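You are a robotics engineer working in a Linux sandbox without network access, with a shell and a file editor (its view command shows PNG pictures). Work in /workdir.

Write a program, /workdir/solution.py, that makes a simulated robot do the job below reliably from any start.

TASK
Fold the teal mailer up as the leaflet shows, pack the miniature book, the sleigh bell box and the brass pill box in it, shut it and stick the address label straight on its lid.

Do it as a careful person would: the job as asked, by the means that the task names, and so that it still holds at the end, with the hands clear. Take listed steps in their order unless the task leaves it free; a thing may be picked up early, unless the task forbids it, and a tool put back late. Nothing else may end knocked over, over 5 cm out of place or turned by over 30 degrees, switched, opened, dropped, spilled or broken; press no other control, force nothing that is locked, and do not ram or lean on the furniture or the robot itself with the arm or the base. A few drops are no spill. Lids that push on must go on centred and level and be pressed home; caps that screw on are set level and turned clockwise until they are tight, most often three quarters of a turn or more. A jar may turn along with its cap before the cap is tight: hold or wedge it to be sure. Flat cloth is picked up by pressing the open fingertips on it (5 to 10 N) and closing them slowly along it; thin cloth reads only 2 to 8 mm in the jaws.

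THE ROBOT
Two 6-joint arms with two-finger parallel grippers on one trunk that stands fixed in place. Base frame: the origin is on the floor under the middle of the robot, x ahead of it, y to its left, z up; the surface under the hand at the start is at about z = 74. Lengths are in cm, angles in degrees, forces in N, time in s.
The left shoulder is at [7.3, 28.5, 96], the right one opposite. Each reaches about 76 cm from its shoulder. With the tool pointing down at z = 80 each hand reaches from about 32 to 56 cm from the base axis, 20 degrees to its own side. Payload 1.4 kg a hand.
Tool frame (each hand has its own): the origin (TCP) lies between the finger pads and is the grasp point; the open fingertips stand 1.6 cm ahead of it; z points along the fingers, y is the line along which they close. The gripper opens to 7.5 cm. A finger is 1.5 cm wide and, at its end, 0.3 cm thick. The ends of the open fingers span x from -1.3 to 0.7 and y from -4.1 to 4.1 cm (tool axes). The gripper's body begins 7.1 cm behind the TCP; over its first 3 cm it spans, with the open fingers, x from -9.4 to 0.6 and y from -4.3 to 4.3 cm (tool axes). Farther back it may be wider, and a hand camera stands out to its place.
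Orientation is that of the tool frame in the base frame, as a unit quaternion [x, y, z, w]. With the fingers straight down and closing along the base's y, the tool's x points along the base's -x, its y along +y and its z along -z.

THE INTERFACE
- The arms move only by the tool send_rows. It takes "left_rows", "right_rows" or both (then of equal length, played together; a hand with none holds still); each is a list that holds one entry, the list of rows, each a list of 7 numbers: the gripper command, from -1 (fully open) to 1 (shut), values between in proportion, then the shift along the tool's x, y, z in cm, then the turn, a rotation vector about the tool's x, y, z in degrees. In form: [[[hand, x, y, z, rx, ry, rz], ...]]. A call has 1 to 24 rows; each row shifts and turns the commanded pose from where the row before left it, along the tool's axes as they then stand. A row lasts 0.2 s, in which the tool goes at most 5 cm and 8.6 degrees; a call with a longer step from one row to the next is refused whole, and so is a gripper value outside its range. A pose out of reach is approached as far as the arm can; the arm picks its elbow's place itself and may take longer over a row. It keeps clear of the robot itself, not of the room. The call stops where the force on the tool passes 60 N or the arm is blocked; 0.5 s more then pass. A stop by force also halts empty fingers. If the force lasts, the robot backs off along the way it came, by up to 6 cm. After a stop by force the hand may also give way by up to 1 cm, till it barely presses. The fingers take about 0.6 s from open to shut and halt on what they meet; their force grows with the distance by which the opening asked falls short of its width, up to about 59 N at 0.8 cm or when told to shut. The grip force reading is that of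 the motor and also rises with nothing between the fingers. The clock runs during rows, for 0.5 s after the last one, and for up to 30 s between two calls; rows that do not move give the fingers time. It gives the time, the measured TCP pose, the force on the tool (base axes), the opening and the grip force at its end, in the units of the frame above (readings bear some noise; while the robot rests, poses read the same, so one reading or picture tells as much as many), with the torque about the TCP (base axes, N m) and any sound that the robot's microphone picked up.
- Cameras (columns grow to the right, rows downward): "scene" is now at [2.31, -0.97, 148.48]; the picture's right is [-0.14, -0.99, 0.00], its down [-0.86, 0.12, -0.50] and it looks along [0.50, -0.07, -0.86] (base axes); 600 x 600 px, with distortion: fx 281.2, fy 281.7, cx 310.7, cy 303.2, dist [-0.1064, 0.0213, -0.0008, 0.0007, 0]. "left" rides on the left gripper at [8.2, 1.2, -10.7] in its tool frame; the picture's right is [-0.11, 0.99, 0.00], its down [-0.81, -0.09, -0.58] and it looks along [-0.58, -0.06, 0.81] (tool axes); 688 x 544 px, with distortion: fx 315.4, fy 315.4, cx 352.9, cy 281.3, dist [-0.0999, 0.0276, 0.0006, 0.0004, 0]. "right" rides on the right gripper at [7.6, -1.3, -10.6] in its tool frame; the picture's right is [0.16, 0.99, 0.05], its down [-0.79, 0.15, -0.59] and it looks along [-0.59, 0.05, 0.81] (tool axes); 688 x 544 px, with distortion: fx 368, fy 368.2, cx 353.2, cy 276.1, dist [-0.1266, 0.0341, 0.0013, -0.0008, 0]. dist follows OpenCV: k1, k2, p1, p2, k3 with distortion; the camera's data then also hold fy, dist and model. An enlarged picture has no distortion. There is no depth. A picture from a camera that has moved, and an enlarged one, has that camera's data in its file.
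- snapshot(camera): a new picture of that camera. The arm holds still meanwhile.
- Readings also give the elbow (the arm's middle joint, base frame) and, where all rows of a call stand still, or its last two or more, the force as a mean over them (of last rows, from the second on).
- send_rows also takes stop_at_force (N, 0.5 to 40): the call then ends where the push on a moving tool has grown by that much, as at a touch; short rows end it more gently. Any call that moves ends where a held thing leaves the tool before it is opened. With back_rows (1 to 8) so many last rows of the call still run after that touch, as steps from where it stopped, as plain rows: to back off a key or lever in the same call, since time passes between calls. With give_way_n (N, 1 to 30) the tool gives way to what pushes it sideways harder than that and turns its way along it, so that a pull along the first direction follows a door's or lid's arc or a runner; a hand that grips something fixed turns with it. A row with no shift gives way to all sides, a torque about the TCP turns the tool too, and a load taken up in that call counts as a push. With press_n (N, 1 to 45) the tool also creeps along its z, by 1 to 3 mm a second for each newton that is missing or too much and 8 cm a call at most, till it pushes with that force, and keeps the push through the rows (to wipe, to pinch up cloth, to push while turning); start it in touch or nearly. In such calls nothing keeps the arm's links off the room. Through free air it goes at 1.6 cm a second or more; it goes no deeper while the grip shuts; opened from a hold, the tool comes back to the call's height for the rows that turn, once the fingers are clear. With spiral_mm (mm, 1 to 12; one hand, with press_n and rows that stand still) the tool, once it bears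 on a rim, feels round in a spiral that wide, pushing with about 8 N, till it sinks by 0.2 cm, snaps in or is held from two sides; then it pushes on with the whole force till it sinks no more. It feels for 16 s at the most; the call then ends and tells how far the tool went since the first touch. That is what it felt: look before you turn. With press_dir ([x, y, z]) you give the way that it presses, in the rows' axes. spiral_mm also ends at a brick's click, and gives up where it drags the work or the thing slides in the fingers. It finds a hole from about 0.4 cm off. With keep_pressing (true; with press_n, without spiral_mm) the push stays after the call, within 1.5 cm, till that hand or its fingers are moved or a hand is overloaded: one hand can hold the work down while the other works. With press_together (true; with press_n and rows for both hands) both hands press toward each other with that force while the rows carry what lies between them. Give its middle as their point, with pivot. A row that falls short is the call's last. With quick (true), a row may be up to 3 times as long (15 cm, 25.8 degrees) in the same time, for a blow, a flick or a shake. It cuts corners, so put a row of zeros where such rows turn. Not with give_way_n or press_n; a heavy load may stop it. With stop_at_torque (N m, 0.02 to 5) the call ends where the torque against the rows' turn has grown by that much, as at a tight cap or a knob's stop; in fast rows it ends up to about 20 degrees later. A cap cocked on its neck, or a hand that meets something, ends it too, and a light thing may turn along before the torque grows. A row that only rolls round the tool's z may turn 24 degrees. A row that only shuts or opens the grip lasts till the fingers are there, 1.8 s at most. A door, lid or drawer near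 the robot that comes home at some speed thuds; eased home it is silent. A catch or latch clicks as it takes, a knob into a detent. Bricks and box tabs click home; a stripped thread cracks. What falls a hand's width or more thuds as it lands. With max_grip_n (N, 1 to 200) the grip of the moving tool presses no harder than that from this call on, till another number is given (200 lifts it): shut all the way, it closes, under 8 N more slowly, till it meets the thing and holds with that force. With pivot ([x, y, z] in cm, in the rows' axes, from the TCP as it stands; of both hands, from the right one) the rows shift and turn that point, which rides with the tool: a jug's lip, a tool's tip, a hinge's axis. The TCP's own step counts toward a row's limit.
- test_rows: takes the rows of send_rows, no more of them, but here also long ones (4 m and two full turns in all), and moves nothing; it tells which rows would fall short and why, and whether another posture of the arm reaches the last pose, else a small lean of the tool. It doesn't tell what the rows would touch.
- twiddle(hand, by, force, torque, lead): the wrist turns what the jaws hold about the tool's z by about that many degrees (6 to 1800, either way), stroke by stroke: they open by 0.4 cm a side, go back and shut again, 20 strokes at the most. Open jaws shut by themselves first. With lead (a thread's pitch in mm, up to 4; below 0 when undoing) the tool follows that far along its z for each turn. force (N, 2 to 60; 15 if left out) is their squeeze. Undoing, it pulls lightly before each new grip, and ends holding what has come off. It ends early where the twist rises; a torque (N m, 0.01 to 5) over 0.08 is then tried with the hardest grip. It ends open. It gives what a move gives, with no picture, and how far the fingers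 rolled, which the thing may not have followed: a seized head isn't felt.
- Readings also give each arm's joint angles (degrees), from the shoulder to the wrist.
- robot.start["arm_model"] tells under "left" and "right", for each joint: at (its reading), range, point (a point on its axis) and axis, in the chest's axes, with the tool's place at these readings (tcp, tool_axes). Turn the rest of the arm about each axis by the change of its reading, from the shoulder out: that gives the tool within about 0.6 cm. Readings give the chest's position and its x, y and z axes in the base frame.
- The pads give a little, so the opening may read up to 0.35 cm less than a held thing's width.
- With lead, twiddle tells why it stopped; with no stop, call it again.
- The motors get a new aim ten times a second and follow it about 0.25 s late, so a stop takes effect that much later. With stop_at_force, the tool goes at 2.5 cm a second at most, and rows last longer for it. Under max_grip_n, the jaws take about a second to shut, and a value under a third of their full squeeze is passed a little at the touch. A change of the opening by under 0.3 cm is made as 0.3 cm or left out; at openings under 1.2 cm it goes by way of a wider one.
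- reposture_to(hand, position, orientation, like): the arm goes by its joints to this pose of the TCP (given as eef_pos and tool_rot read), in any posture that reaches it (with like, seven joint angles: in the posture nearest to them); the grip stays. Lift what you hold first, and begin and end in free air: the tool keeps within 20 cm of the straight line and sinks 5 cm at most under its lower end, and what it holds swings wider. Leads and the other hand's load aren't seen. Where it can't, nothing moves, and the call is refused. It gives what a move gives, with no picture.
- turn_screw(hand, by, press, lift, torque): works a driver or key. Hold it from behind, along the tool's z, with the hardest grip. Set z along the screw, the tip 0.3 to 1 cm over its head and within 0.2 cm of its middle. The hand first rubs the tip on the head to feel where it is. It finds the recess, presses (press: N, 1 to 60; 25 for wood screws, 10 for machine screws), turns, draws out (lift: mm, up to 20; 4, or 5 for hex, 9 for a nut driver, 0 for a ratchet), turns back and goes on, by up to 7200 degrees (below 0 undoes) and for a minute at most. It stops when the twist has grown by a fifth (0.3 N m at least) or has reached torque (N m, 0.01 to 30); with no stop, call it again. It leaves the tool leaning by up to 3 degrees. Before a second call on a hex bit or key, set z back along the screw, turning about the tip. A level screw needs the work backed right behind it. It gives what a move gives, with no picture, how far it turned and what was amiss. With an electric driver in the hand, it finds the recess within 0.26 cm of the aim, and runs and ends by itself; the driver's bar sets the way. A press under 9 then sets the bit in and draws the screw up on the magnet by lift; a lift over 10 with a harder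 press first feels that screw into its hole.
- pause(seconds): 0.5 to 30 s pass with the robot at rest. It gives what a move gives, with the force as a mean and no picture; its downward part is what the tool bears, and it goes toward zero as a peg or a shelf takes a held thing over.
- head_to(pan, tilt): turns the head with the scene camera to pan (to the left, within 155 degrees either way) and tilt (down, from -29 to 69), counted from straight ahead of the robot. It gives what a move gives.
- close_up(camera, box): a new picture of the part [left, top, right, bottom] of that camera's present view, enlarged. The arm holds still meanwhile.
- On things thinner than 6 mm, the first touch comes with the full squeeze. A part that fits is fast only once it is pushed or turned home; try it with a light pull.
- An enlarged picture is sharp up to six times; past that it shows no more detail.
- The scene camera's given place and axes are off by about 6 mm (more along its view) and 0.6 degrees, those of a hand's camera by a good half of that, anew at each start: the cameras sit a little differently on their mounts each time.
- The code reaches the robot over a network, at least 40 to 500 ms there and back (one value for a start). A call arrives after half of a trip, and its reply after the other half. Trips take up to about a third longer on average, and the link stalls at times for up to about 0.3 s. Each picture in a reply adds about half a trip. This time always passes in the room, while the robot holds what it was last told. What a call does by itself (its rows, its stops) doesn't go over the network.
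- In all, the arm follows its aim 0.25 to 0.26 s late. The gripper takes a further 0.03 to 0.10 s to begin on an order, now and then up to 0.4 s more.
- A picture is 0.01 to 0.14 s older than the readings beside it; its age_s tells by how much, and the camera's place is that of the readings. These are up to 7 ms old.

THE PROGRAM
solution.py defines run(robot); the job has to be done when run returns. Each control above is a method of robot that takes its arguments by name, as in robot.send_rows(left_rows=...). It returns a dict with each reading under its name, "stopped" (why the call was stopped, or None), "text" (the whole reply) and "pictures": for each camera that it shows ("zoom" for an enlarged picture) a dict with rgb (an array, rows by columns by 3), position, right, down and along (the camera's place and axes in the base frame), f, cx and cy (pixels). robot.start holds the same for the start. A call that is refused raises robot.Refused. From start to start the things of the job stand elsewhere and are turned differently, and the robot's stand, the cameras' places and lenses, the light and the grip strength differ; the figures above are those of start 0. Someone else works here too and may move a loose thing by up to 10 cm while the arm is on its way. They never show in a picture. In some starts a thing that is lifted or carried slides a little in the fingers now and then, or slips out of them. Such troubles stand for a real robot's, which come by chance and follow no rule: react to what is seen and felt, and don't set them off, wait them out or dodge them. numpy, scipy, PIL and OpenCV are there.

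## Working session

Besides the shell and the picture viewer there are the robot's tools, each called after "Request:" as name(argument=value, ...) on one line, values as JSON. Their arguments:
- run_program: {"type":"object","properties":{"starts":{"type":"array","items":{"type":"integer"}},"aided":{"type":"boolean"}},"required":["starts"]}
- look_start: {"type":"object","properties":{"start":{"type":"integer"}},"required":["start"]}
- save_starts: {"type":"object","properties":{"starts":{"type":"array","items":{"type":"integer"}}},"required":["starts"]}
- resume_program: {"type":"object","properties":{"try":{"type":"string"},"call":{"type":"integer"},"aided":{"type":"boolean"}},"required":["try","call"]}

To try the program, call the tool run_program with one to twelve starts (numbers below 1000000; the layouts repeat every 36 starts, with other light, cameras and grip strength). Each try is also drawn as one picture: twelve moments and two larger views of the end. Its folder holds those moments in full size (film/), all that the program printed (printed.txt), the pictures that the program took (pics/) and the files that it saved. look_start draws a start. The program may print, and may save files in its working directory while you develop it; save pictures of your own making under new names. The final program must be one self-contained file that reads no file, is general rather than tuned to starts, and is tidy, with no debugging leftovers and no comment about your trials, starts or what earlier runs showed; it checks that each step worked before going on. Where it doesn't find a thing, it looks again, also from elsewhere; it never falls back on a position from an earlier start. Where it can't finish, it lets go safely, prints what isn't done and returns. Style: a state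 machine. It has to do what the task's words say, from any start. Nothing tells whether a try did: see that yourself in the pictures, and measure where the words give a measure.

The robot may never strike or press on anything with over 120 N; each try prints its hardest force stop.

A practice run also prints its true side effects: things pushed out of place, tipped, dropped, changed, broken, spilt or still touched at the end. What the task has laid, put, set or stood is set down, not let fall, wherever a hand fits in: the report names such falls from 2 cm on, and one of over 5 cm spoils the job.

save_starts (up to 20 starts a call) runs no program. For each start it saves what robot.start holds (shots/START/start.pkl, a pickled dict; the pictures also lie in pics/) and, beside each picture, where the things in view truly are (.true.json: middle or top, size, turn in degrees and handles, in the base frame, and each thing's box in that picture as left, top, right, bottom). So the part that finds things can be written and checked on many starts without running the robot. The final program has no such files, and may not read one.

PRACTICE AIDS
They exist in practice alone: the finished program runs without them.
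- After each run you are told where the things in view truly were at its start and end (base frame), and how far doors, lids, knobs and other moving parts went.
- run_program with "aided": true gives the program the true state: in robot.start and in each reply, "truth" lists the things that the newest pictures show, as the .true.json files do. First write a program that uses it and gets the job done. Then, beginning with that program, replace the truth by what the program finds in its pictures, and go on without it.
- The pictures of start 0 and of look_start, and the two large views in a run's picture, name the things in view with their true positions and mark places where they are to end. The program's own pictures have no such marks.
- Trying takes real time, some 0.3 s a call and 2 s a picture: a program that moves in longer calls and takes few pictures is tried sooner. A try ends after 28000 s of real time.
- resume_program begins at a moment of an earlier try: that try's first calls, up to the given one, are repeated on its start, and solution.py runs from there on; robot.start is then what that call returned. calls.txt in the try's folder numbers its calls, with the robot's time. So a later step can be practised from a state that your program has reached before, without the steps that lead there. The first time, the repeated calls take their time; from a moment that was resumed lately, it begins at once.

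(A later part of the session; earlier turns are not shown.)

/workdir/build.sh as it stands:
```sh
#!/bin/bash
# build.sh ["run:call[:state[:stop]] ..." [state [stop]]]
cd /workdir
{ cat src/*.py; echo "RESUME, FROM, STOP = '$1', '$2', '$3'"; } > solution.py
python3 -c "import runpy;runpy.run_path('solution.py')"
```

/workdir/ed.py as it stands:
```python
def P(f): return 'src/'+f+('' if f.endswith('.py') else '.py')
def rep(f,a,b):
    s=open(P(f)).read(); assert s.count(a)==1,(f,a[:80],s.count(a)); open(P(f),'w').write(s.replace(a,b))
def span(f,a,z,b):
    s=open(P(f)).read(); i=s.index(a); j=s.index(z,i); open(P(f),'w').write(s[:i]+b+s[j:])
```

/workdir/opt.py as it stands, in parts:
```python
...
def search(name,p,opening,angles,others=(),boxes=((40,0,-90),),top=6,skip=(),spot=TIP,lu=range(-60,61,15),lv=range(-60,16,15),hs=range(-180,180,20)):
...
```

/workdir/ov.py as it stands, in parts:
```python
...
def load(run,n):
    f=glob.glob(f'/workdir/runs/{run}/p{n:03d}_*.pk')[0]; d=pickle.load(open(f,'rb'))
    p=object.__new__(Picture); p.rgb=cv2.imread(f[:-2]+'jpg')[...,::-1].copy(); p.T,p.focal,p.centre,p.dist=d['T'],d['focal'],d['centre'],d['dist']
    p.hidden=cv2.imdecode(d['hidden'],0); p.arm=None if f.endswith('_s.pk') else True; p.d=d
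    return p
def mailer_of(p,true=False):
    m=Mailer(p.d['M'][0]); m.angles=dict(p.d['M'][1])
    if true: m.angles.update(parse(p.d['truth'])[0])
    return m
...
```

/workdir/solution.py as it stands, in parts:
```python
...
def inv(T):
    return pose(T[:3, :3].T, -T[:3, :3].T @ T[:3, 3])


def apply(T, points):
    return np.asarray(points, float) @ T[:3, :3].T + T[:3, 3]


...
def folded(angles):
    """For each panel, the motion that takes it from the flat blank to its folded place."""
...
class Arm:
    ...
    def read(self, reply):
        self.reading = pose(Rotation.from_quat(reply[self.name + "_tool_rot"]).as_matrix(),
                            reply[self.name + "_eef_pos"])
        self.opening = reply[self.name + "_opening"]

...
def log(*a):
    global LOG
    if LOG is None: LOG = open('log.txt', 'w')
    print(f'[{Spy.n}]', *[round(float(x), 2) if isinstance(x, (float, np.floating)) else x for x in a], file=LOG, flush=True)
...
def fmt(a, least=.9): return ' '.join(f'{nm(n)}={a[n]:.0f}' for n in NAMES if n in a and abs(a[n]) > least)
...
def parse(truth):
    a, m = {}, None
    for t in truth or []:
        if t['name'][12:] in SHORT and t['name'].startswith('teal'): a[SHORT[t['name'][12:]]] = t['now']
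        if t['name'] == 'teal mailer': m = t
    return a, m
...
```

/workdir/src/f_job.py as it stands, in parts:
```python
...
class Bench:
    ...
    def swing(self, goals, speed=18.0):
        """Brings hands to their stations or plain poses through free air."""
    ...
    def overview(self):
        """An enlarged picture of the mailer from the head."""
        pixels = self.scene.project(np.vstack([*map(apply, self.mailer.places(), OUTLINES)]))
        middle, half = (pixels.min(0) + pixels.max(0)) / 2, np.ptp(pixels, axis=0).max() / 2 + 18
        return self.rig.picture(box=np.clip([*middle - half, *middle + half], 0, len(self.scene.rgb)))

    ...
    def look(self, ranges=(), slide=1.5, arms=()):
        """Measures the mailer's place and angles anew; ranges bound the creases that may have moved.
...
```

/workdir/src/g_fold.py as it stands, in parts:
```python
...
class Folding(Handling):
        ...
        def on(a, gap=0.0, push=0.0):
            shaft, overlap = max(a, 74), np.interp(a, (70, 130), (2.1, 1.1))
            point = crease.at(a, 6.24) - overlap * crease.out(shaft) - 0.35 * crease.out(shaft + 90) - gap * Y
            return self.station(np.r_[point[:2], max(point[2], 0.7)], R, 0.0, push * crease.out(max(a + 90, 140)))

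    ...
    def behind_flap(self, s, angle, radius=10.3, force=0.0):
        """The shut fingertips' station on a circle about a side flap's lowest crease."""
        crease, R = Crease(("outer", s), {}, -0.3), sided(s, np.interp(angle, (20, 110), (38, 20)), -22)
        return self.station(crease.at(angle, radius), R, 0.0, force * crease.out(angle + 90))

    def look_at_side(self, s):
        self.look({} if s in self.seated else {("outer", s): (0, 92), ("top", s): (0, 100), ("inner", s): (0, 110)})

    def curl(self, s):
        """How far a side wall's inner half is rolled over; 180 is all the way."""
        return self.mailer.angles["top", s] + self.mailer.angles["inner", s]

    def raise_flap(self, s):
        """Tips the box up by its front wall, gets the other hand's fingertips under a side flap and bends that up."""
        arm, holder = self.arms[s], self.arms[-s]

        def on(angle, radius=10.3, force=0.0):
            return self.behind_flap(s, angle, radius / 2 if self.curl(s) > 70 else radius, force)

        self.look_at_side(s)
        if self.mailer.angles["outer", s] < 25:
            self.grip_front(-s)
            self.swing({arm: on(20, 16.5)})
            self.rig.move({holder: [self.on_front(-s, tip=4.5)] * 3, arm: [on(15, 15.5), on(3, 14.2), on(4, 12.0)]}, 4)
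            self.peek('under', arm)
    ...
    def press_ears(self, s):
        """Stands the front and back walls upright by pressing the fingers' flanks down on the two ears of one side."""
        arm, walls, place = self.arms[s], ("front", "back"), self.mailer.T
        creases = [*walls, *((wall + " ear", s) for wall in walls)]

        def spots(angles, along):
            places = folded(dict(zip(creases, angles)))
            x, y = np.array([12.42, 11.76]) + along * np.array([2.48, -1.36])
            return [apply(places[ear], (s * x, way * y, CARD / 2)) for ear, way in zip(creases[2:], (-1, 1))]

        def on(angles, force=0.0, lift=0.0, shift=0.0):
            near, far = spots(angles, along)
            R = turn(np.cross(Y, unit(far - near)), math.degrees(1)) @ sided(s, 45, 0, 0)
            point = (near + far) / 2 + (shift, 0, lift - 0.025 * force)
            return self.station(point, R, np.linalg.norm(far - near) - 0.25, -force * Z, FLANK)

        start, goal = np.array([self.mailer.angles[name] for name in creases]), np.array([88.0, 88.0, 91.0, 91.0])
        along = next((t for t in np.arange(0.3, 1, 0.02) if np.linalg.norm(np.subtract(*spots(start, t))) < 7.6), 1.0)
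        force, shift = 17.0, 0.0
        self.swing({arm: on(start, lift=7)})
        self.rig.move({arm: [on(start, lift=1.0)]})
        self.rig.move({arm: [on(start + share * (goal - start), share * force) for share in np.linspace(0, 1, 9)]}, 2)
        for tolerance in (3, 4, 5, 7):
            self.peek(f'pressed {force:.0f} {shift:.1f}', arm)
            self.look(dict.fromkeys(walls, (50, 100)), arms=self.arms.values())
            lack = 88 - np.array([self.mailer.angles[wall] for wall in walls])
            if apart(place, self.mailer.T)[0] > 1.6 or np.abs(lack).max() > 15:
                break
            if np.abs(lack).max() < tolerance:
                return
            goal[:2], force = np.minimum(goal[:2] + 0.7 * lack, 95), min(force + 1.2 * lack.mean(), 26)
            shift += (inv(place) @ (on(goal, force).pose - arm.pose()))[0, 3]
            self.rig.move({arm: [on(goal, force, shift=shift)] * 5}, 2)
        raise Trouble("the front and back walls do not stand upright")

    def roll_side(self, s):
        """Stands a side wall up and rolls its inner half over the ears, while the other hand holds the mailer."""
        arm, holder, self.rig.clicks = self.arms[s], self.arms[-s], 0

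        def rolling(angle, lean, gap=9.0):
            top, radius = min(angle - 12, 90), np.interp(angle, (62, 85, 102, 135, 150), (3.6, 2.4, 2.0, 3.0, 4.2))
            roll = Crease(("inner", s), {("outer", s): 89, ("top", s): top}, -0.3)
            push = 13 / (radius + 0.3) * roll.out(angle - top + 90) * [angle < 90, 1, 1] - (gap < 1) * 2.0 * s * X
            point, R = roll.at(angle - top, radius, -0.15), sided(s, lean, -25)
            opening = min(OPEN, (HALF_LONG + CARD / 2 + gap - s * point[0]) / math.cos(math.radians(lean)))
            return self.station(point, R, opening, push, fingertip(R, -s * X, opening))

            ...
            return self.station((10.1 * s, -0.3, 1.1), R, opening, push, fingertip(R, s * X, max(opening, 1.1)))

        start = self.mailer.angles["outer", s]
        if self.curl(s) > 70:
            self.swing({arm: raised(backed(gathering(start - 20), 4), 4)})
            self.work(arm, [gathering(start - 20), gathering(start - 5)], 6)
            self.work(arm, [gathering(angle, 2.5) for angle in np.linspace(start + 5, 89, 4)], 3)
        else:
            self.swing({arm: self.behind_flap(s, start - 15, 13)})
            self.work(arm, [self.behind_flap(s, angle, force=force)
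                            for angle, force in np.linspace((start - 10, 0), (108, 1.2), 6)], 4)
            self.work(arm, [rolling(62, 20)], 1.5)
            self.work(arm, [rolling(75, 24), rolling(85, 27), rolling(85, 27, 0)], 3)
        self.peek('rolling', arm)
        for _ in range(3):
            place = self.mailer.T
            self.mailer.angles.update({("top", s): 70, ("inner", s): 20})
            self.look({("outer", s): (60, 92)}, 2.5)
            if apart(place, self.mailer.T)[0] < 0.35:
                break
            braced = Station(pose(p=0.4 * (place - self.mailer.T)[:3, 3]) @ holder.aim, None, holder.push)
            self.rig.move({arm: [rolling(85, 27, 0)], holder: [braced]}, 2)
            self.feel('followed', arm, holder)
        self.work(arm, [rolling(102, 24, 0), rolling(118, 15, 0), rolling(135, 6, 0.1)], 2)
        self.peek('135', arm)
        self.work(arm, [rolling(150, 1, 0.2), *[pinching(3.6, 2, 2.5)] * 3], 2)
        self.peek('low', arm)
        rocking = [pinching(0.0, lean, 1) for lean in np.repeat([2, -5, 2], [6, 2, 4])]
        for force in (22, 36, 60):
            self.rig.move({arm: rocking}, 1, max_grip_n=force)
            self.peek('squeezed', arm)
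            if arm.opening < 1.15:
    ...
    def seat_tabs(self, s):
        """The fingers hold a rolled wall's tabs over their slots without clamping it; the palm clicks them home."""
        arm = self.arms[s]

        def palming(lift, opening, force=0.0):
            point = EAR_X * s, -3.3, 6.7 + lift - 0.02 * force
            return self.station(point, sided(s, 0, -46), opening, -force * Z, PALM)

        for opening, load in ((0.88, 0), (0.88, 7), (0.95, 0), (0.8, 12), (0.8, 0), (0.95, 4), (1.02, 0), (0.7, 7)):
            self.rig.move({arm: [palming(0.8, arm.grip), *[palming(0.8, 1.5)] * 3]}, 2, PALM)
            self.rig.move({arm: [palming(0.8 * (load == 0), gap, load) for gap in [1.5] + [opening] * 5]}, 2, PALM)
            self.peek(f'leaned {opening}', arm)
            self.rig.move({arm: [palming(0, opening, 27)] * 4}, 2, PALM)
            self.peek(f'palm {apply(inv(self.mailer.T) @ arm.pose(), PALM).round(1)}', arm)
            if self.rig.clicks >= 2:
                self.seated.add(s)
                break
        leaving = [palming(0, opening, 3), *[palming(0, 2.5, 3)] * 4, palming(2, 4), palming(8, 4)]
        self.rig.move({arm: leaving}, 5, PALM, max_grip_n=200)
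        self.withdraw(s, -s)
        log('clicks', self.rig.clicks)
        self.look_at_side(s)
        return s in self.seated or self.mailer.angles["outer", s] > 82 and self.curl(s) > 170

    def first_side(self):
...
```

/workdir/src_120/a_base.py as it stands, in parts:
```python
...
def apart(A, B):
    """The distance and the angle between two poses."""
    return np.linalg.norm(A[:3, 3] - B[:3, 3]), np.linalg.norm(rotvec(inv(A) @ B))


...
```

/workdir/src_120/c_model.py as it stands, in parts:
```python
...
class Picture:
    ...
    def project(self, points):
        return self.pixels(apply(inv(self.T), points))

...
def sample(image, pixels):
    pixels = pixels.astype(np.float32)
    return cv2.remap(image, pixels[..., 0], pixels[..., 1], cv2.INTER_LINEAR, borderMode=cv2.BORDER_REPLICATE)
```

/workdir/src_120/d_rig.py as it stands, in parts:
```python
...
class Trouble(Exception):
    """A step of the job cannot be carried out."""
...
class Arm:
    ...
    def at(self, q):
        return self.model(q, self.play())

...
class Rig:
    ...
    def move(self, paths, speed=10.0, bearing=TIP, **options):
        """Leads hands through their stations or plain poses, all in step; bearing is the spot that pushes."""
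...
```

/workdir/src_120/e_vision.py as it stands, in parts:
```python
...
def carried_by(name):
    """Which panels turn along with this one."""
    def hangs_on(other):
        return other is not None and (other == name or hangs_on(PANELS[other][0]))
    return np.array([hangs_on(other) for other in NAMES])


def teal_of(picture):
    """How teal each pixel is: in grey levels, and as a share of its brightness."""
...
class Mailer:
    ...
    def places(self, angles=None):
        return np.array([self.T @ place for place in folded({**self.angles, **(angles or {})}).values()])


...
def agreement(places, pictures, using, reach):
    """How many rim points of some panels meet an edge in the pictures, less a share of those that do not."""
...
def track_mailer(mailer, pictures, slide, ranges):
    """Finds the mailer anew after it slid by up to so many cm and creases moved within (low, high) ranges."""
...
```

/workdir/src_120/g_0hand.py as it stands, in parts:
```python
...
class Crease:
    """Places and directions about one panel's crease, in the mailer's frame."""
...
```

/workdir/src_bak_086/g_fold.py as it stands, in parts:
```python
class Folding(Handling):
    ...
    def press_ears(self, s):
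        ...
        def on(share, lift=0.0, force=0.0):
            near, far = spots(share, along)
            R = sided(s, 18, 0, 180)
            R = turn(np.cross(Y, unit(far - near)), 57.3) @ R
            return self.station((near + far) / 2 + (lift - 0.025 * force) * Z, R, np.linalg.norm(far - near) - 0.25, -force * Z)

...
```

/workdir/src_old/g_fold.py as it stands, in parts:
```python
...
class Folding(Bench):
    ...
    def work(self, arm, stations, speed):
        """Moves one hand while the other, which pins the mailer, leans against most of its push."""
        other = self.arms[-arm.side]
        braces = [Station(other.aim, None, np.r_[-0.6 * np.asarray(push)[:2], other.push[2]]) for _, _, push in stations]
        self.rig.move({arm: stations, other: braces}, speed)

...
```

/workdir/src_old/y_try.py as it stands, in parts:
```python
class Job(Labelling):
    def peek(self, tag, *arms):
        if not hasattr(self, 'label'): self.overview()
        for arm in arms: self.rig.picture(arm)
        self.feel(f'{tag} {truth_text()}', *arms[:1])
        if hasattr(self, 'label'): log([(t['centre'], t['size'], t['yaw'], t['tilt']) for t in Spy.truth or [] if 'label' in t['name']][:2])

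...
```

```bash
cd /workdir && cat > t2.py <<'EOF'
import pickle,runpy,numpy as np,cv2,glob,re
G=runpy.run_path('solution.py'); globals().update(G)
np.set_printoptions(precision=1,suppress=True)
for r in '137 26 33 62 7 12 13 25 2 138'.split():
    R=f'runs/122_start{r}'; T=open(R+'/log.txt').read()
    n=int(re.search(r'\[(\d+)\] fine5',T)[1])
    for k in (n-2,n+2):
        d=pickle.load(open(f'{R}/p{k:03d}_s.pk','rb')); a,m=parse(d['truth']); M,ang=d['M']; H,o=d['hands'][1]
        L=inv(M)@H
        tuck=apply(folded({**ang,**a})['tuck'],(8.22,26,0.3))
        print(r,k,'back',a.get('back'),'lid',a.get('lid'),round(ang['lid']),'W',a.get(('wing',1)),'y',m['centre'][1],'inner',apply(L,(-9.4,o/2+1,-5.5)),'outer',apply(L,(-9.4,-o/2-1,-5.5)),'tuck',tuck)
R='runs/122_start137'
ims=[cv2.imread(f'{R}/p{k}_s.jpg') for k in (343,347,359)]
h=ims[0].shape[0]
cv2.imwrite('pics/m.png',np.hstack([cv2.resize(i[int(.15*h):int(.8*h),int(.5*h):int(.95*h)],None,fx=1200/h,fy=1200/h,interpolation=cv2.INTER_CUBIC) for i in ims]))
EOF
python3 t2.py
```

```text
137 343 back None lid None -1 W 3.2 y -1.3 inner [ 9.3  5.8 19.8] outer [11.1  6.  19.1] tuck [ 8.2  7.6 20.2]
137 347 back None lid None -1 W -7.6 y 1.2 inner [ 8.2  5.2 19.2] outer [17.   5.9 16. ] tuck [ 8.2  7.6 20.2]
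26 351 back None lid None -1 W 2.7 y -1.9 inner [ 9.4  5.7 19.7] outer [11.3  5.8 19. ] tuck [ 8.2  7.3 20.2]
26 355 back None lid None -1 W 2.7 y -1.9 inner [ 7.9  5.  19.3] outer [16.7  5.9 16. ] tuck [ 8.2  7.3 20.2]
33 367 back None lid None -1 W 2.9 y 0.4 inner [ 9.4  5.9 19.5] outer [11.3  6.  18.9] tuck [ 8.2  7.7 20.2]
33 371 back None lid None -1 W 2.9 y 0.8 inner [ 7.7  5.1 19.4] outer [16.5  6.  15.9] tuck [ 8.2  7.7 20.2]
62 368 back None lid None -1 W 4.2 y -2.4 inner [ 9.5  5.8 19.5] outer [11.4  5.9 18.9] tuck [ 8.2  7.6 20.2]
62 372 back None lid None -1 W 4.2 y -2.4 inner [ 7.7  5.  19.1] outer [16.5  5.9 15.7] tuck [ 8.2  7.6 20.2]
7 358 back None lid None -1 W 2.8 y -1.5 inner [ 9.4  5.7 19.7] outer [11.3  5.8 19.1] tuck [ 8.2  7.6 20.2]
7 362 back None lid None -1 W 2.8 y -1.5 inner [ 7.7  5.  19.3] outer [16.5  5.9 15.8] tuck [ 8.2  7.6 20.2]
12 369 back None lid None 0 W 0.8 y -2.8 inner [ 9.3  6.  19.6] outer [11.2  6.1 18.9] tuck [ 8.2  6.5 20.2]
12 373 back None lid None 0 W 0.8 y -2.8 inner [ 7.7  5.2 19.3] outer [16.5  6.1 15.8] tuck [ 8.2  6.5 20.2]
13 352 back None lid None -1 W 2.7 y 10.6 inner [ 9.3  5.9 19.6] outer [11.1  6.1 19. ] tuck [ 8.2  8.  20.1]
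13 356 back None lid None -1 W 2.7 y 10.6 inner [ 7.7  5.3 19.3] outer [16.5  6.1 15.9] tuck [ 8.2  8.  20.1]
25 382 back None lid None -1 W 4.1 y 6.9 inner [ 9.4  5.9 19.7] outer [11.3  6.  19. ] tuck [ 8.2  7.8 20.2]
25 386 back None lid None -1 W 4.1 y 6.9 inner [ 7.7  5.1 19.2] outer [16.5  6.  15.9] tuck [ 8.2  7.8 20.2]
2 364 back None lid None -1 W 4.1 y -3.3 inner [ 9.3  6.  19.8] outer [11.2  6.1 19.1] tuck [ 8.2  7.4 20.2]
2 368 back None lid None -1 W 4.1 y -3.3 inner [ 7.7  5.2 19.2] outer [16.5  6.1 15.8] tuck [ 8.2  7.4 20.2]
138 503 back None lid None 0 W 2.3 y 16.1 inner [ 8.9  5.5 19.7] outer [10.8  5.6 19.1] tuck [ 8.2  7.2 20.2]
138 507 back None lid None 0 W 2.3 y 16.1 inner [ 7.6  4.9 19.1] outer [16.4  5.8 15.7] tuck [ 8.2  7.2 20.2]
```

View /workdir/pics/m.png

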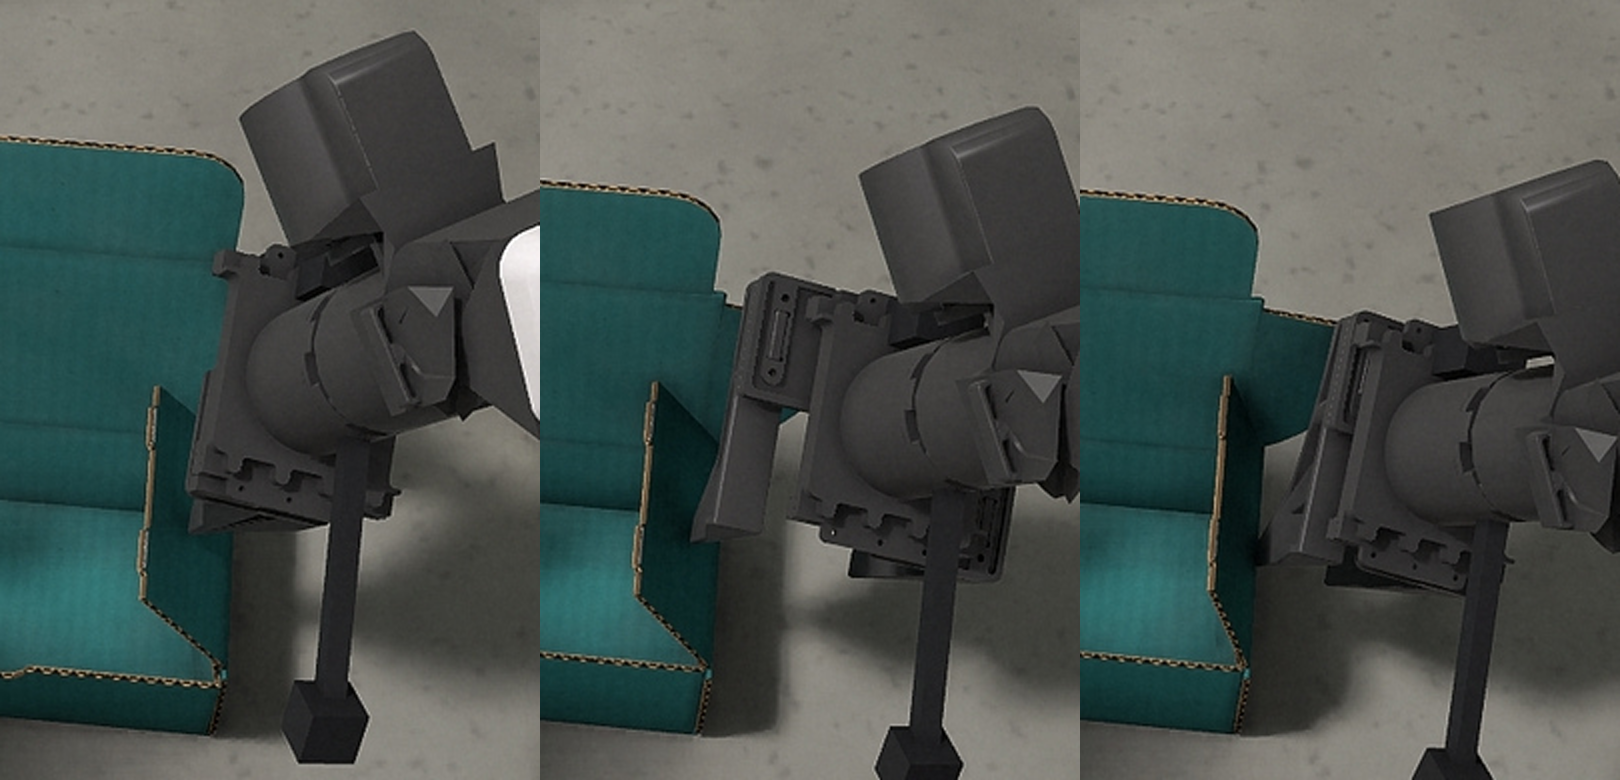

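```bash
cd /workdir && cat > t2.py <<'EOF'
import pickle,runpy,numpy as np,cv2,glob,re
G=runpy.run_path('solution.py'); globals().update(G)
np.set_printoptions(precision=1,suppress=True)
for r in '137 26'.split():
    R=f'runs/122_start{r}'; T=open(R+'/log.txt').read()
    for n in [int(x) for x in re.findall(r'\[(\d+)\] fine5',T)][:3]:
      for k in (n-4,n,n+4,n+8):
        d=pickle.load(open(f'{R}/p{k:03d}_r.pk','rb')); a,m=parse(d['truth'])
        w=[t['centre'] for t in d['truth'] if 'right lid wing' in t['name']][-1:]
        print(r,k,fmt(a,-1),m['centre'],m['tilt'],w)
EOF
python3 t2.py; grep -A24 "STATE roll the right side over [12]" runs/122_start137/log.txt | grep "fine[0-9]" | sed 's/  */ /g' | cut -c1-170 | sed -n '5,8p;18,21p'
```

```text
137 341 Ol=0 FEl=102 BEl=99 Wl=0 Or=90 Tr=3 Ir=2 FEr=100 BEr=90 Wr=3 [40.8, -1.3, 74.1] 0 [[46.6, -13.0, 86.1]]
137 345 Ol=0 FEl=102 BEl=100 Wl=0 Or=91 Tr=24 Ir=13 FEr=100 BEr=97 Wr=3 [40.8, -1.3, 74.1] 0 [[46.6, -13.0, 86.1]]
137 349 front=92 Ol=0 FEl=130 BEl=122 Or=90 Tr=22 Ir=10 FEr=100 BEr=90 Wr=-8 [40.9, 1.2, 74.1] 0 [[45.8, -10.4, 86.2]]
137 353 front=92 Ol=0 FEl=130 BEl=122 Or=90 Tr=32 Ir=13 FEr=100 BEr=90 Wr=-7 [40.9, 1.2, 74.1] 0 [[45.9, -10.4, 86.2]]
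26 349 Ol=0 FEl=95 BEl=90 Wl=-1 Or=90 Tr=3 Ir=2 FEr=97 BEr=93 Wr=3 [40.1, -1.9, 75.1] 0 [[46.7, -13.1, 87.1]]
26 353 Ol=0 FEl=95 BEl=90 Wl=-1 Or=91 Tr=27 Ir=13 FEr=97 BEr=94 Wr=3 [40.1, -1.9, 75.1] 0 [[46.7, -13.1, 87.1]]
26 357 Ol=1 FEl=96 BEl=91 Wl=-1 Or=91 Tr=50 Ir=12 FEr=98 BEr=95 Wr=3 [40.1, -1.9, 75.0] 0 [[46.6, -13.1, 87.1]]
26 361 Ol=1 FEl=96 BEl=91 Wl=-1 Or=81 Tr=73 Ir=12 FEr=97 BEr=93 Wr=3 [40.1, -1.9, 75.0] 0 [[46.6, -13.1, 87.1]]
[487] fine2 FEl=101 BEl=100 Or=84 Tr=51 FEr=100 Wr=-3 @39.9,0.4,-92 | [ 6.9 -0.6 6.9] [-0.6 -0.5 0.7] 7.48 | [-7.5 -0.7 5. ] [ 0.9 0.6 -25.8] 2.84
[491] fine3 FEl=101 BEl=100 Tr=51 FEr=100 @40.0,0.4,-92 | [ 6.1 -0.5 6.5] [-1.9 0.1 -0.1] 7.48 | [-7.5 -0.7 5. ] [ 0.9 0.6 -25.8] 2.84
[498] fine0 FEl=125 BEl=119 Or=59 Tr=39 Ir=-3 FEr=100 @39.9,2.3,-90 | [ 9. -1.5 4.7] [-1.4 0.3 -3.8] 3.39 | [-7.9 -0.9 4.6] [ 1.2 0.7 -25.5] 2.99
[502] fine1 FEl=125 BEl=119 Or=57 Tr=50 FEr=100 @39.9,2.3,-91 | [ 9.2 -1.6 4.3] [-2.7 1.2 -3.9] 3.39 | [-7.9 -0.9 4.6] [ 1.3 0.7 -25.6] 2.99
[606] fine2 FEl=102 BEl=97 Or=83 Tr=41 FEr=100 Wr=-3 @39.2,1.6,-96 | [ 7. -0.3 7.2] [-0.7 -1. 1.6] 7.51 | [-7.5 -0.6 5.2] [ 1.9 0.8 -25.2] 3.13
[610] fine3 FEl=103 BEl=98 Tr=41 FEr=100 Wr=-3 @39.2,1.6,-96 | [ 6. -0.1 6.8] [-2.6 -0.1 -0.8] 7.51 | [-7.5 -0.6 5.1] [ 1.9 0.7 -25.2] 3.13
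[617] fine0 FEl=130 BEl=118 Or=60 Tr=39 Ir=-3 FEr=100 @39.0,3.5,-97 | [ 9.1 -1.6 4.5] [-1.4 0.3 -2.4] 3.39 | [-7.7 -0.9 4.7] [ 1.4 0.9 -24.6] 3.25
[621] fine1 FEl=131 BEl=118 Or=60 Tr=47 Ir=-3 FEr=100 @39.0,3.5,-97 | [ 9.1 -1.8 4.3] [-2.3 1.8 -4.2] 3.39 | [-7.7 -0.9 4.7] [ 1.5 0.9 -24.7] 3.28
```

```bash
cd /workdir && cat t1.py | head -30; cat pk.py | head -30; grep -n "def is_shut" -A12 src/i_lid.py; grep -n "^def agreement" -A14 src/e_vision.py; grep -n "^def teal_of" -A14 src/e_vision.py
```

```text
from ov import *
import json,time,re
g=Job.look.__globals__
g['log']=lambda *a: print('   ',*a)
def pic(f,mount):
    d=json.load(open(f+'.json')); d['rgb']=cv2.imread(f+'.png')[...,::-1].copy(); p=Picture(d); p.arm=None; p.T=p.T@mount; return p
_,J=restore('runs/121_start137/ck162.pkl',None)
P='runs/120_start137/pics/'
for z,s,T0 in (('515_zoom','516_scene',(41,-1,-98)),('517_zoom','516_scene',(41,-4,-90)),('542_zoom','543_scene',(42,3,-90)),('595_zoom','596_scene',(44,5,-80))):
    J.overview=lambda:pic(P+z,J.rig.scene_mount); J.rig.picture=lambda:pic(P+s,J.rig.scene_mount)
    J.mailer.T=pose(turn(Z,T0[2]),(*T0[:2],J.table))
    J.mailer.angles.update({'front':88,'back':88,('outer',1):80,('top',1):70,('inner',1):20,('wing',1):3,**{(e,k):95 for e in('front ear','back ear') for k in(-1,1)}})
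    t=time.time(); J.look(dict.fromkeys([('front ear',-1),('back ear',-1)],(-10,130))); print(z,J.mailer.T[:2,3],time.time()-t)
# low-ratio looks of dev runs
for r in sorted(glob.glob('runs/11[89]_*')):
    last=-9
    for l in open(r+'/log.txt'):
        m=re.search(r'^\[(\d+)\] LOOK.* (\d+)/(\d+) ',re.sub(r'\w+:\d+/\d+','',l))
        if m and int(m[2])<.6*int(m[3]) and int(m[1])>last+6:
            n=last=int(m[1]); p=load(r[5:],n)
            if p.arm: continue
            ck=max(c for c in glob.glob(r+'/ck*.pkl') if int(c[-7:-4])<=n)
            st,J=restore(ck,None); J.mailer=mailer_of(p); J.overview=lambda:load(r[5:],n); J.rig.picture=J.overview
            g['Spy'].truth=p.d['truth']; print(r[5:],n,st); 
            try: J.look()
            except Trouble as e: print(e)
from dry import *
def load(tag):
    d=pickle.load(open(tag+'.pk','rb')); p=object.__new__(Picture); p.rgb=cv2.imread(tag+'.jpg')[...,::-1].copy()
    p.T,p.focal,p.centre,p.dist=d['T'],d['focal'],d['centre'],d['dist']; p.hidden=cv2.imdecode(d['hidden'],0); p.arm=None if tag.endswith('s') else True; return p,d
155:    def is_shut(self):
156-        """Sights along the top of the box from its side: no teal may show above the walls."""
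157-        arm = self.rig.right
158-        self.swing({arm: self.station((13.5, -2, 5), sided(1, 45, 0, 180), OPEN)})
159-        self.rig.wait()
160-        picture = self.rig.picture(arm)
161-        spots = apply(self.mailer.T, block((WING_X,), np.linspace(-4, 0, 9), (HIGH + CARD + 0.9,)))
162-        teal = sample(teal_of(picture), picture.project(spots)[None])[..., 1] > 0.22
163-        log('teal above', teal.mean(), truth_text())
164-        self.withdraw(1)
165-        if teal.mean() > 0.3:
166-            self.mailer.angles["tuck"] = 60
167-        self.look({"lid": (20, 62)} if teal.mean() > 0.3 else {})
223:def agreement(places, pictures, using, reach):
224-    """How many rim points of some panels meet an edge in the pictures, less a share of those that do not."""
225-    total = 0.0
226-    for picture in pictures:
227-        points, _, pixels, normals = visible_rim(picture, places, using)
228-        if len(points):
229-            width = in_pixels(picture, points, reach)
230-            miss, found = find_edges(picture, pixels, normals, width)
231-            total += (found * (1 - 0.5 * (miss / width) ** 2) - 0.35).sum()
232-    return total
233-
234-
235-def track_mailer(mailer, pictures, slide, ranges):
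236-    """Finds the mailer anew after it slid by up to so many cm and creases moved within (low, high) ranges."""
237-    cameras = [(0.15, 0.4) if picture.arm else (0.02, 0.02) for picture in pictures]
51:def teal_of(picture):
52-    """How teal each pixel is: in grey levels, and as a share of its brightness."""
53-    if not hasattr(picture, "teal"):
54-        image = cv2.GaussianBlur(picture.rgb.astype(np.float32), (0, 0), 0.7)
55-        red, green, blue = image.transpose(2, 0, 1)
56-        level = (green + blue) / 2 - red
57-        share = (level - np.maximum(np.abs(green - blue) - 0.6 * level, 0)) / ((green + blue) / 2 + 8)
58-        picture.teal = np.dstack([level, share, red])
59-    return picture.teal
60-
61-
62-class Mailer:
63-    """Where the mailer lies and how far each crease is folded."""
64-
65-    def __init__(self, T):
```

```bash
cd /workdir && cat ov.py | head -14 | cut -c1-200; cat > t2.py <<'EOF'
from ov import *
import re
out=[]
for r in sorted(glob.glob('runs/122_*')+glob.glob('runs/119_*')):
    T=open(r+'/log.txt').read()
    for n in [int(x) for x in re.findall(r'pressed.*\n\[(\d+)\] tipshift',T)][:2]:
        ps=[load(r[5:],k) for k in (n-2,n-1,n)]
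        m=mailer_of(ps[0]); E=[('front ear',-1),('back ear',-1)]; e0=[m.angles[e] for e in E]
        track_mailer(m,ps,1.5,{'front':(50,100),'back':(50,100),**dict.fromkeys(E,(60,130))})
        a=parse(ps[2].d['truth'])[0]
        out.append(r[5:].replace('start','')+' '+' '.join(f"{m.angles[k]:.0f}/{a.get(k,0):.0f}" for k in ['front','back',*E])+f' ({e0[0]:.0f},{e0[1]:.0f})')
print('; '.join(out))
EOF
python3 t2.py
```

```text
import sys,pickle,runpy,glob,numpy as np,cv2
S=runpy.run_path('/workdir/solution.py'); globals().update({k:v for k,v in S.items() if not k.startswith('__')})
def load(run,n):
    f=glob.glob(f'/workdir/runs/{run}/p{n:03d}_*.pk')[0]; d=pickle.load(open(f,'rb'))
    p=object.__new__(Picture); p.rgb=cv2.imread(f[:-2]+'jpg')[...,::-1].copy(); p.T,p.focal,p.centre,p.dist=d['T'],d['focal'],d['centre'],d['dist']
    p.hidden=cv2.imdecode(d['hidden'],0); p.arm=None if f.endswith('_s.pk') else True; p.d=d
    return p
def mailer_of(p,true=False):
    m=Mailer(p.d['M'][0]); m.angles=dict(p.d['M'][1])
    if true: m.angles.update(parse(p.d['truth'])[0])
    return m
def draw(p,m,reach=.25,gamma=.6):
    im=np.uint8(255*(p.rgb[...,::-1]/255.)**gamma).copy()
    pts,_,px,nr=visible_rim(p,m.places())
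119_0 82/82 80/79 95/94 95/94 (95,95); 119_0 86/87 86/85 95/93 95/93 (95,95); 119_10 79/80 82/82 95/95 98/97 (93,98); 119_10 84/86 87/87 96/95 94/98 (95,98); 119_11 80/80 81/80 95/94 91/89 (100,89); 119_11 85/85 85/84 93/93 90/89 (97,90); 119_12 80/80 79/80 98/97 98/97 (99,98); 119_12 84/85 85/85 101/100 95/100 (98,98); 119_13 84/84 73/73 94/94 93/93 (98,90); 119_13 87/88 78/77 94/94 93/93 (96,93); 119_16 82/82 81/81 94/94 94/94 (95,96); 119_16 86/86 87/86 95/94 93/95 (95,95); 119_2 84/84 77/76 97/97 96/96 (96,92); 119_2 85/86 83/82 95/97 92/95 (97,96); 119_25 83/83 77/76 96/95 93/93 (99,93); 119_25 85/86 83/82 95/95 95/93 (97,93); 119_26 81/82 81/81 100/99 94/94 (100,90); 119_26 86/86 86/85 100/99 91/94 (100,94); 119_7 68/68 92/92 92/90 74/105 (92,103); 119_7 79/80 84/84 98/97 107/107 (91,104); 119_9 82/82 81/81 95/93 93/92 (98,92); 119_9 85/85 84/83 94/93 93/91 (96,93); 122_12 78/78 82/82 100/99 103/102 (97,101); 122_12 85/85 88/87 102/101 98/104 (100,102); 122_13 83/84 78/77 93/92 91/91 (98,90); 122_13 85/86 84/83 93/93 92/91 (96,91); 122_137 82/82 79/78 99/98 95/95 (98,91); 122_137 85/86 85/84 100/100 97/98 (99,95); 122_138 82/83 79/78 93/93 90/90 (100,92); 122_138 85/86 84/84 93/93 92/90 (98,90); 122_2 82/83 79/78 98/98 95/95 (97,91); 122_2 86/87 86/85 97/97 94/94 (98,95); 122_25 84/85 79/78 96/95 95/95 (100,93); 122_25 88/88 85/84 92/91 94/92 (99,95); 122_26 81/82 82/81 101/99 93/92 (102,91); 122_26 86/87 86/85 96/95 89/90 (101,92); 122_33 85/85 80/80 104/104 100/95 (102,90); 122_33 86/87 85/84 104/103 97/95 (104,89); 122_62 82/83 78/78 96/95 95/94 (96,91); 122_62 86/86 85/85 95/95 92/94 (96,94); 122_7 81/82 79/79 96/96 96/96 (97,96); 122_7 85/86 85/84 100/98 96/99 (96,96)
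```

```bash
cd /workdir && grep -h -A1 "STATE bend the" runs/122_start{137,33}/log.txt runs/11[6-9]*/log.txt | grep LOOK | sed 's/  */ /g; s/@.*//; s/W[rl]=[-0-9]* //g; s/[FB]E[rl]=[-0-9]* //g; s/\(front\|back\)=[0-9]* //g; s/LOOK \[[^]]*\] [-0-9.]* //' | grep -v "O[rl]=-\?[0-9] T" | cut -c1-90 | tr '\n' ';'
```

```text
[449] Or=52 Tr=54 Ir=31 501/610 Ir:29/81 | true Tr=51 ;[557] Or=40 Tr=52 Ir=113 496/611 Or:15/33 Tr:1/25 Ir:8/39 | true Tr=41 ;[676] Or=40 Tr=55 Ir=111 480/582 Or:15/38 Ir:8/39 | true Tr=41 ;[792] Or=40 Tr=53 Ir=113 481/597 Tr:1/25 Ir:8/39 | true Tr=40 ;[904] Or=39 Tr=52 Ir=113 487/599 Or:14/30 Tr:1/25 Ir:7/39 | true ;[453] Or=54 Tr=69 Ir=48 479/553 | true Tr=56 Ir=59 ;[375] Or=51 Tr=47 Ir=66 242/494 | true Tr=29 Ir=81 ;[435] Or=52 Tr=44 Ir=76 229/509 | true Or=52 Tr=35 Ir=81 ;[497] Or=52 Tr=44 Ir=76 231/503 | true Or=52 Tr=35 Ir=81 ;[420] Ol=51 Tl=55 Il=50 424/484 | true Tl=38 Il=65 Tr=81 ;[391] Or=89 Tr=20 Ir=96 305/469 Or:0/1 Tr:0/1 | true ;[421] Or=90 Tr=52 Ir=100 396/486 Ir:0/1 | true ;[434] Or=90 Tr=52 Ir=100 395/486 Ir:0/1 | true ;[573] Ol=68 Tl=102 Il=5 371/485 | true ;[338] Or=18 Tr=93 Ir=83 348/591 Or:20/46 Tr:0/18 Ir:11/35 | true Tr=53 Ir=34 ;[362] Or=18 Tr=94 Ir=83 376/624 Or:21/46 Tr:1/26 Ir:12/35 | true Tr=53 Ir=34 ;[386] Or=19 Tr=94 Ir=83 380/626 Or:23/49 Tr:1/26 Ir:13/35 | true Tr=53 Ir=34 ;[410] Or=18 Tr=100 Ir=76 378/604 Tr:2/26 | true Tr=53 Ir=34 ;[346] Or=36 Tr=2 Ir=4 399/570 | true ;[360] Or=52 Tr=53 Ir=61 236/500 | true Or=51 Tr=47 Ir=64 ;[373] Or=52 Tr=54 Ir=60 480/535 | true Or=51 Tr=47 Ir=64 ;[399] Or=52 Tr=54 Ir=59 492/544 | true Or=51 Tr=47 Ir=64 ;[386] Or=92 Tr=1 Ir=68 451/498 Or:1/3 | true ;[437] Or=92 Tr=1 Ir=104 437/479 Or:1/3 | true ;[487] Or=90 Tr=60 Ir=44 440/483 | true ;[423] Or=51 Tr=46 Ir=63 472/539 | true Or=50 Tr=42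 Ir=66 ;[371] 431/490 | true ;[340] Or=37 Tr=8 Ir=-3 410/566 | true Or=39 ;[357] Or=48 Tr=60 Ir=48 273/541 | true Or=52 Tr=20 ;[325] Or=36 Tr=1 Ir=5 470/595 | true ;[420] Or=51 Tr=46 Ir=66 488/535 Or:7/15 | true Tr=46 Ir=64 ;[407] Or=52 Tr=55 Ir=63 255/524 Or:12/38 | true ;[373] Or=42 Tr=2 Ir=2 347/540 | true ;
```

```bash
cd /workdir && cat > t2.py <<'EOF'
from ov import *
import re,time
out=[]
for r in sorted(glob.glob('runs/122_*')+glob.glob('runs/11[6-9]_*')):
    T=open(r+'/log.txt').read(); seen=0
    for side,n,rest in re.findall(r'STATE bend the (\w+).*\n\[(\d+)\] LOOK(.*)',T):
        o=re.search(r'O[rl]=(-?\d+) T[rl]=(-?\d+) I[rl]=(-?\d+) \d',rest)
        if not o or int(o[1])<10: continue
        seen+=1
        if seen>2: break
        s=1 if side=='right' else -1; p=load(r[5:],int(n)); m=mailer_of(p); C=[('outer',s),('top',s),('inner',s)]
        track_mailer(m,[p],3,{'front':(50,100),'back':(50,100),C[0]:(0,92)})
        t=time.time(); using=carried_by(C[0])
        sc=lambda a:agreement(m.places(dict(zip(C,a))),[p],using,.35)
        b=max(((o_,c,c) for o_ in range(0,61,3) for c in range(0,67,3)),key=sc); dt=time.time()-t
        spots=[Crease(C[0],{},y).at(50,5.0) for y in range(-4,5)]
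        teal=(sample(teal_of(p),p.project(np.array(spots))[None])[...,1]>.22).mean()
        a=parse(p.d['truth'])[0]
        out.append(r[5:].replace('start','')+f" old {o[1]},{int(o[2])+int(o[3])} new {b[0]},{2*b[1]} ({sc(b):.0f}) teal {teal:.1f} true "+','.join(f'{a.get(k,-1):.0f}' for k in C))
print('\n'.join(out),dt)
EOF
python3 t2.py
```

```text
116_12 old 51,113 new 51,126 (51) teal 0.0 true -1,29,81
116_12 old 52,120 new 51,126 (56) teal 0.0 true 52,35,81
116_24 old 51,105 new 51,102 (62) teal 0.0 true -1,38,65
116_26 old 89,116 new 6,0 (-13) teal 0.0 true -1,-1,-1
116_26 old 90,152 new 3,0 (-14) teal 0.0 true -1,-1,-1
117_26 old 18,176 new 24,84 (38) teal 0.0 true -1,53,34
117_26 old 18,177 new 24,84 (39) teal 0.0 true -1,53,34
117_32 old 36,6 new 36,6 (49) teal 0.0 true -1,1,1
117_33 old 52,114 new 51,120 (60) teal 0.0 true 51,47,64
117_33 old 52,114 new 51,120 (59) teal 0.0 true 51,47,64
117_34 old 92,69 new 54,54 (-15) teal 0.0 true 90,90,89
117_34 old 92,105 new 45,120 (-16) teal 0.0 true 90,90,89
118_12 old 51,109 new 51,126 (53) teal 0.0 true 50,42,66
118_33 old 37,5 new 39,0 (49) teal 0.0 true 39,1,1
119_12 old 48,108 new 48,132 (52) teal 0.0 true 52,20,85
119_13 old 36,6 new 36,6 (49) teal 0.0 true -1,-1,-1
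119_2 old 51,112 new 51,126 (52) teal 0.0 true -1,46,64
119_25 old 52,118 new 54,114 (58) teal 0.0 true -1,-1,-1
119_7 old 42,4 new 42,0 (42) teal 0.0 true -1,1,1
122_137 old 52,85 new 51,132 (38) teal 0.0 true -1,51,1
122_137 old 40,165 new 42,42 (36) teal 0.0 true -1,41,-1
122_138 old 86,86 new 0,0 (-12) teal 0.0 true -1,-1,-1
122_138 old 85,103 new 0,0 (-11) teal 0.0 true -1,-1,-1
122_33 old 54,117 new 54,114 (60) teal 0.0 true -1,56,59 1.4588172435760498
```

```bash
cd /workdir && cat > e.py <<'EOF'
from ed import *
span('g_fold', '    def look_at_side(self, s):', '    def curl(self, s):', '''    def look_at_side(self, s):
        """Measures a side flap as it lies or has sprung back; a rolled one that does not lean out is seated."""
        creases = ("outer", s), ("top", s), ("inner", s)
        rolled = self.curl(s) > 170
        self.look({} if s in self.seated else {creases[0]: (0, 92)})
        if s in self.seated:
            return
        pictures = [self.overview()]
        fits = {(outer, bend, bend): 0.0 for outer, bend in product(range(0, 61, 3), range(0, 64, 3))}
        for angles in fits:
            fits[angles] = agreement(self.mailer.places(dict(zip(creases, angles))), pictures, carried_by(creases[0]), 0.35)
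        best = max(fits, key=fits.get)
        log('side', best, fits[best])
        if rolled and fits[best] < 10:
            self.seated.add(s)
            best = 90, 90, 90
        self.mailer.angles.update(zip(creases, best))

''')
rep('g_fold', '''        fits = {(outer, bend, bend): 0.0 for outer, bend in product(range(0, 61, 3), range(0, 64, 3))}
        for angles in fits:
            fits[angles] = agreement(self.mailer.places(dict(zip(creases, angles))), pictures, carried_by(creases[0]), 0.35)
        best = max(fits, key=fits.get)
        log('side', best, fits[best])
        if rolled and fits[best] < 10:
            self.seated.add(s)
            best = 90, 90, 90
        self.mailer.angles.update(zip(creases, best))
''', '''
        def fit(angles):
            return agreement(self.mailer.places(dict(zip(creases, angles))), pictures, carried_by(creases[0]), 0.35)

        best = max(((outer, bend, bend) for outer in range(0, 61, 3) for bend in range(0, 64, 3)), key=fit)
        log('side', best, fit(best))
        if rolled and fit(best) < 10:
            self.seated.add(s)
        self.mailer.angles.update(zip(creases, (90, 90, 90) if s in self.seated else best))
''')
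rep('g_fold', '''        def on(angles, force=0.0, lift=0.0, shift=0.0):''', '''        def on(angles, force=0.0, lift=0.0):''')
rep('g_fold', '''(near + far) / 2 + (shift, 0, lift - 0.025 * force)''', '''(near + far) / 2 + (lift - 0.025 * force) * Z''')
rep('g_fold', '''        """Stands the front and back walls upright by pressing the fingers' flanks down on the two ears of one side."""
''', '''        """Stands the front and back walls upright by pressing the fingers' flanks down on the two ears of one side.

        The ears are brought square under a light load: askew, they would act as a toggle and shove the box aside.
        """
''')
rep('g_fold', 'np.array([88.0, 88.0, 91.0, 91.0])', 'np.array([88.0, 88.0, 84.0, 84.0])')
span('g_fold', '        force, shift = 17.0, 0.0\n', '        raise Trouble("the front and back walls do not stand upright")', '''        self.swing({arm: on(start, lift=7)})
        self.rig.move({arm: [on(start, lift=1.0)]})
        self.rig.move({arm: [on(start + share * (goal - start), 15 * share) for share in np.linspace(0, 1, 9)]}, 2)
        for tolerance in (0, 4, 5, 7):
            self.peek(f'pressed 22 {goal.round()}', arm)
            self.look(dict(zip(creases, [(50, 100)] * 2 + [(65, 120)] * 2)), arms=self.arms.values())
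            angles = np.array([self.mailer.angles[name] for name in creases])
            lack = 88 - np.r_[angles[:2], [angles[2:].mean()] * 2]
            if apart(place, self.mailer.T)[0] > 1.6 or np.abs(lack[:2]).max() > 15:
                break
            if np.abs(lack).max() < tolerance:
                return
            goal = np.clip(goal + 0.7 * lack, 72, 95)
            self.rig.move({arm: [on(goal, force) for force in (15, 15, 15, 22, 22)]}, 2)
''')
rep('g_fold', '''        arm, walls, place = self.arms[s], ("front", "back"), self.mailer.T
        creases = [*walls, *((wall + " ear", s) for wall in walls)]
''', '''        arm, place, creases = self.arms[s], self.mailer.T, ("front", "back", ("front ear", s), ("back ear", s))
''')
rep('g_fold', '(62, 85, 102, 135, 150), (3.6, 2.4, 2.0, 3.0, 4.2))', '(62, 85, 102, 135, 150), (4.0, 2.4, 2.0, 3.0, 4.2))')
rep('g_fold', '''            self.swing({arm: self.behind_flap(s, start - 15, 13)})
            self.work(arm, [self.behind_flap(s, angle, force=force)
''', '''            reach = np.interp(self.curl(s), (15, 60), (10.6, 8.5))
            self.swing({arm: self.behind_flap(s, start - 15, 13)})
            self.work(arm, [self.behind_flap(s, angle, reach, force)
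''')
span('g_fold', '''        for _ in range(3):
            place = self.mailer.T
            self.mailer.angles.update({("top", s): 70''', '        self.work(arm, [rolling(102', '''        self.mailer.angles.update({("top", s): 70, ("inner", s): 20})
        self.look({("outer", s): (60, 92)}, 2.5)
        if apart(place, self.mailer.T)[0] > 1.8:
            raise Trouble("the box slides from under the holding hand")
''')
rep('g_fold', '''        self.work(arm, [rolling(102, 24, 0), rolling(118''', '''        self.work(arm, [rolling(85, 27, 0), rolling(102, 24, 0), rolling(118''')
rep('g_fold', 'arm, holder, self.rig.clicks = self.arms[s], self.arms[-s], 0', 'arm, place, self.rig.clicks = self.arms[s], self.mailer.T, 0')
rep('g_fold', '''        return s in self.seated or self.mailer.angles["outer", s] > 82 and self.curl(s) > 170
''', '''        return s in self.seated
''')
EOF
python3 e.py && ./build.sh "" "" "set the left ears" && grep -n "def look_at_side" -A22 src/g_fold.py; grep -c "held thing left" runs/122_start138/log.txt
```

```text
223:    def look_at_side(self, s):
224-        """Measures a side flap as it lies or has sprung back; a rolled one that does not lean out is seated."""
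225-        creases = ("outer", s), ("top", s), ("inner", s)
226-        rolled = self.curl(s) > 170
227-        self.look({} if s in self.seated else {creases[0]: (0, 92)})
228-        if s in self.seated:
229-            return
230-        pictures = [self.overview()]
231-
232-        def fit(angles):
233-            return agreement(self.mailer.places(dict(zip(creases, angles))), pictures, carried_by(creases[0]), 0.35)
234-
235-        best = max(((outer, bend, bend) for outer in range(0, 61, 3) for bend in range(0, 64, 3)), key=fit)
236-        log('side', best, fit(best))
237-        if rolled and fit(best) < 10:
238-            self.seated.add(s)
239-        self.mailer.angles.update(zip(creases, (90, 90, 90) if s in self.seated else best))
240-
241-    def curl(self, s):
242-        """How far a side wall's inner half is rolled over; 180 is all the way."""
243-        return self.mailer.angles["top", s] + self.mailer.angles["inner", s]
244-
245-    def raise_flap(self, s):
6
```

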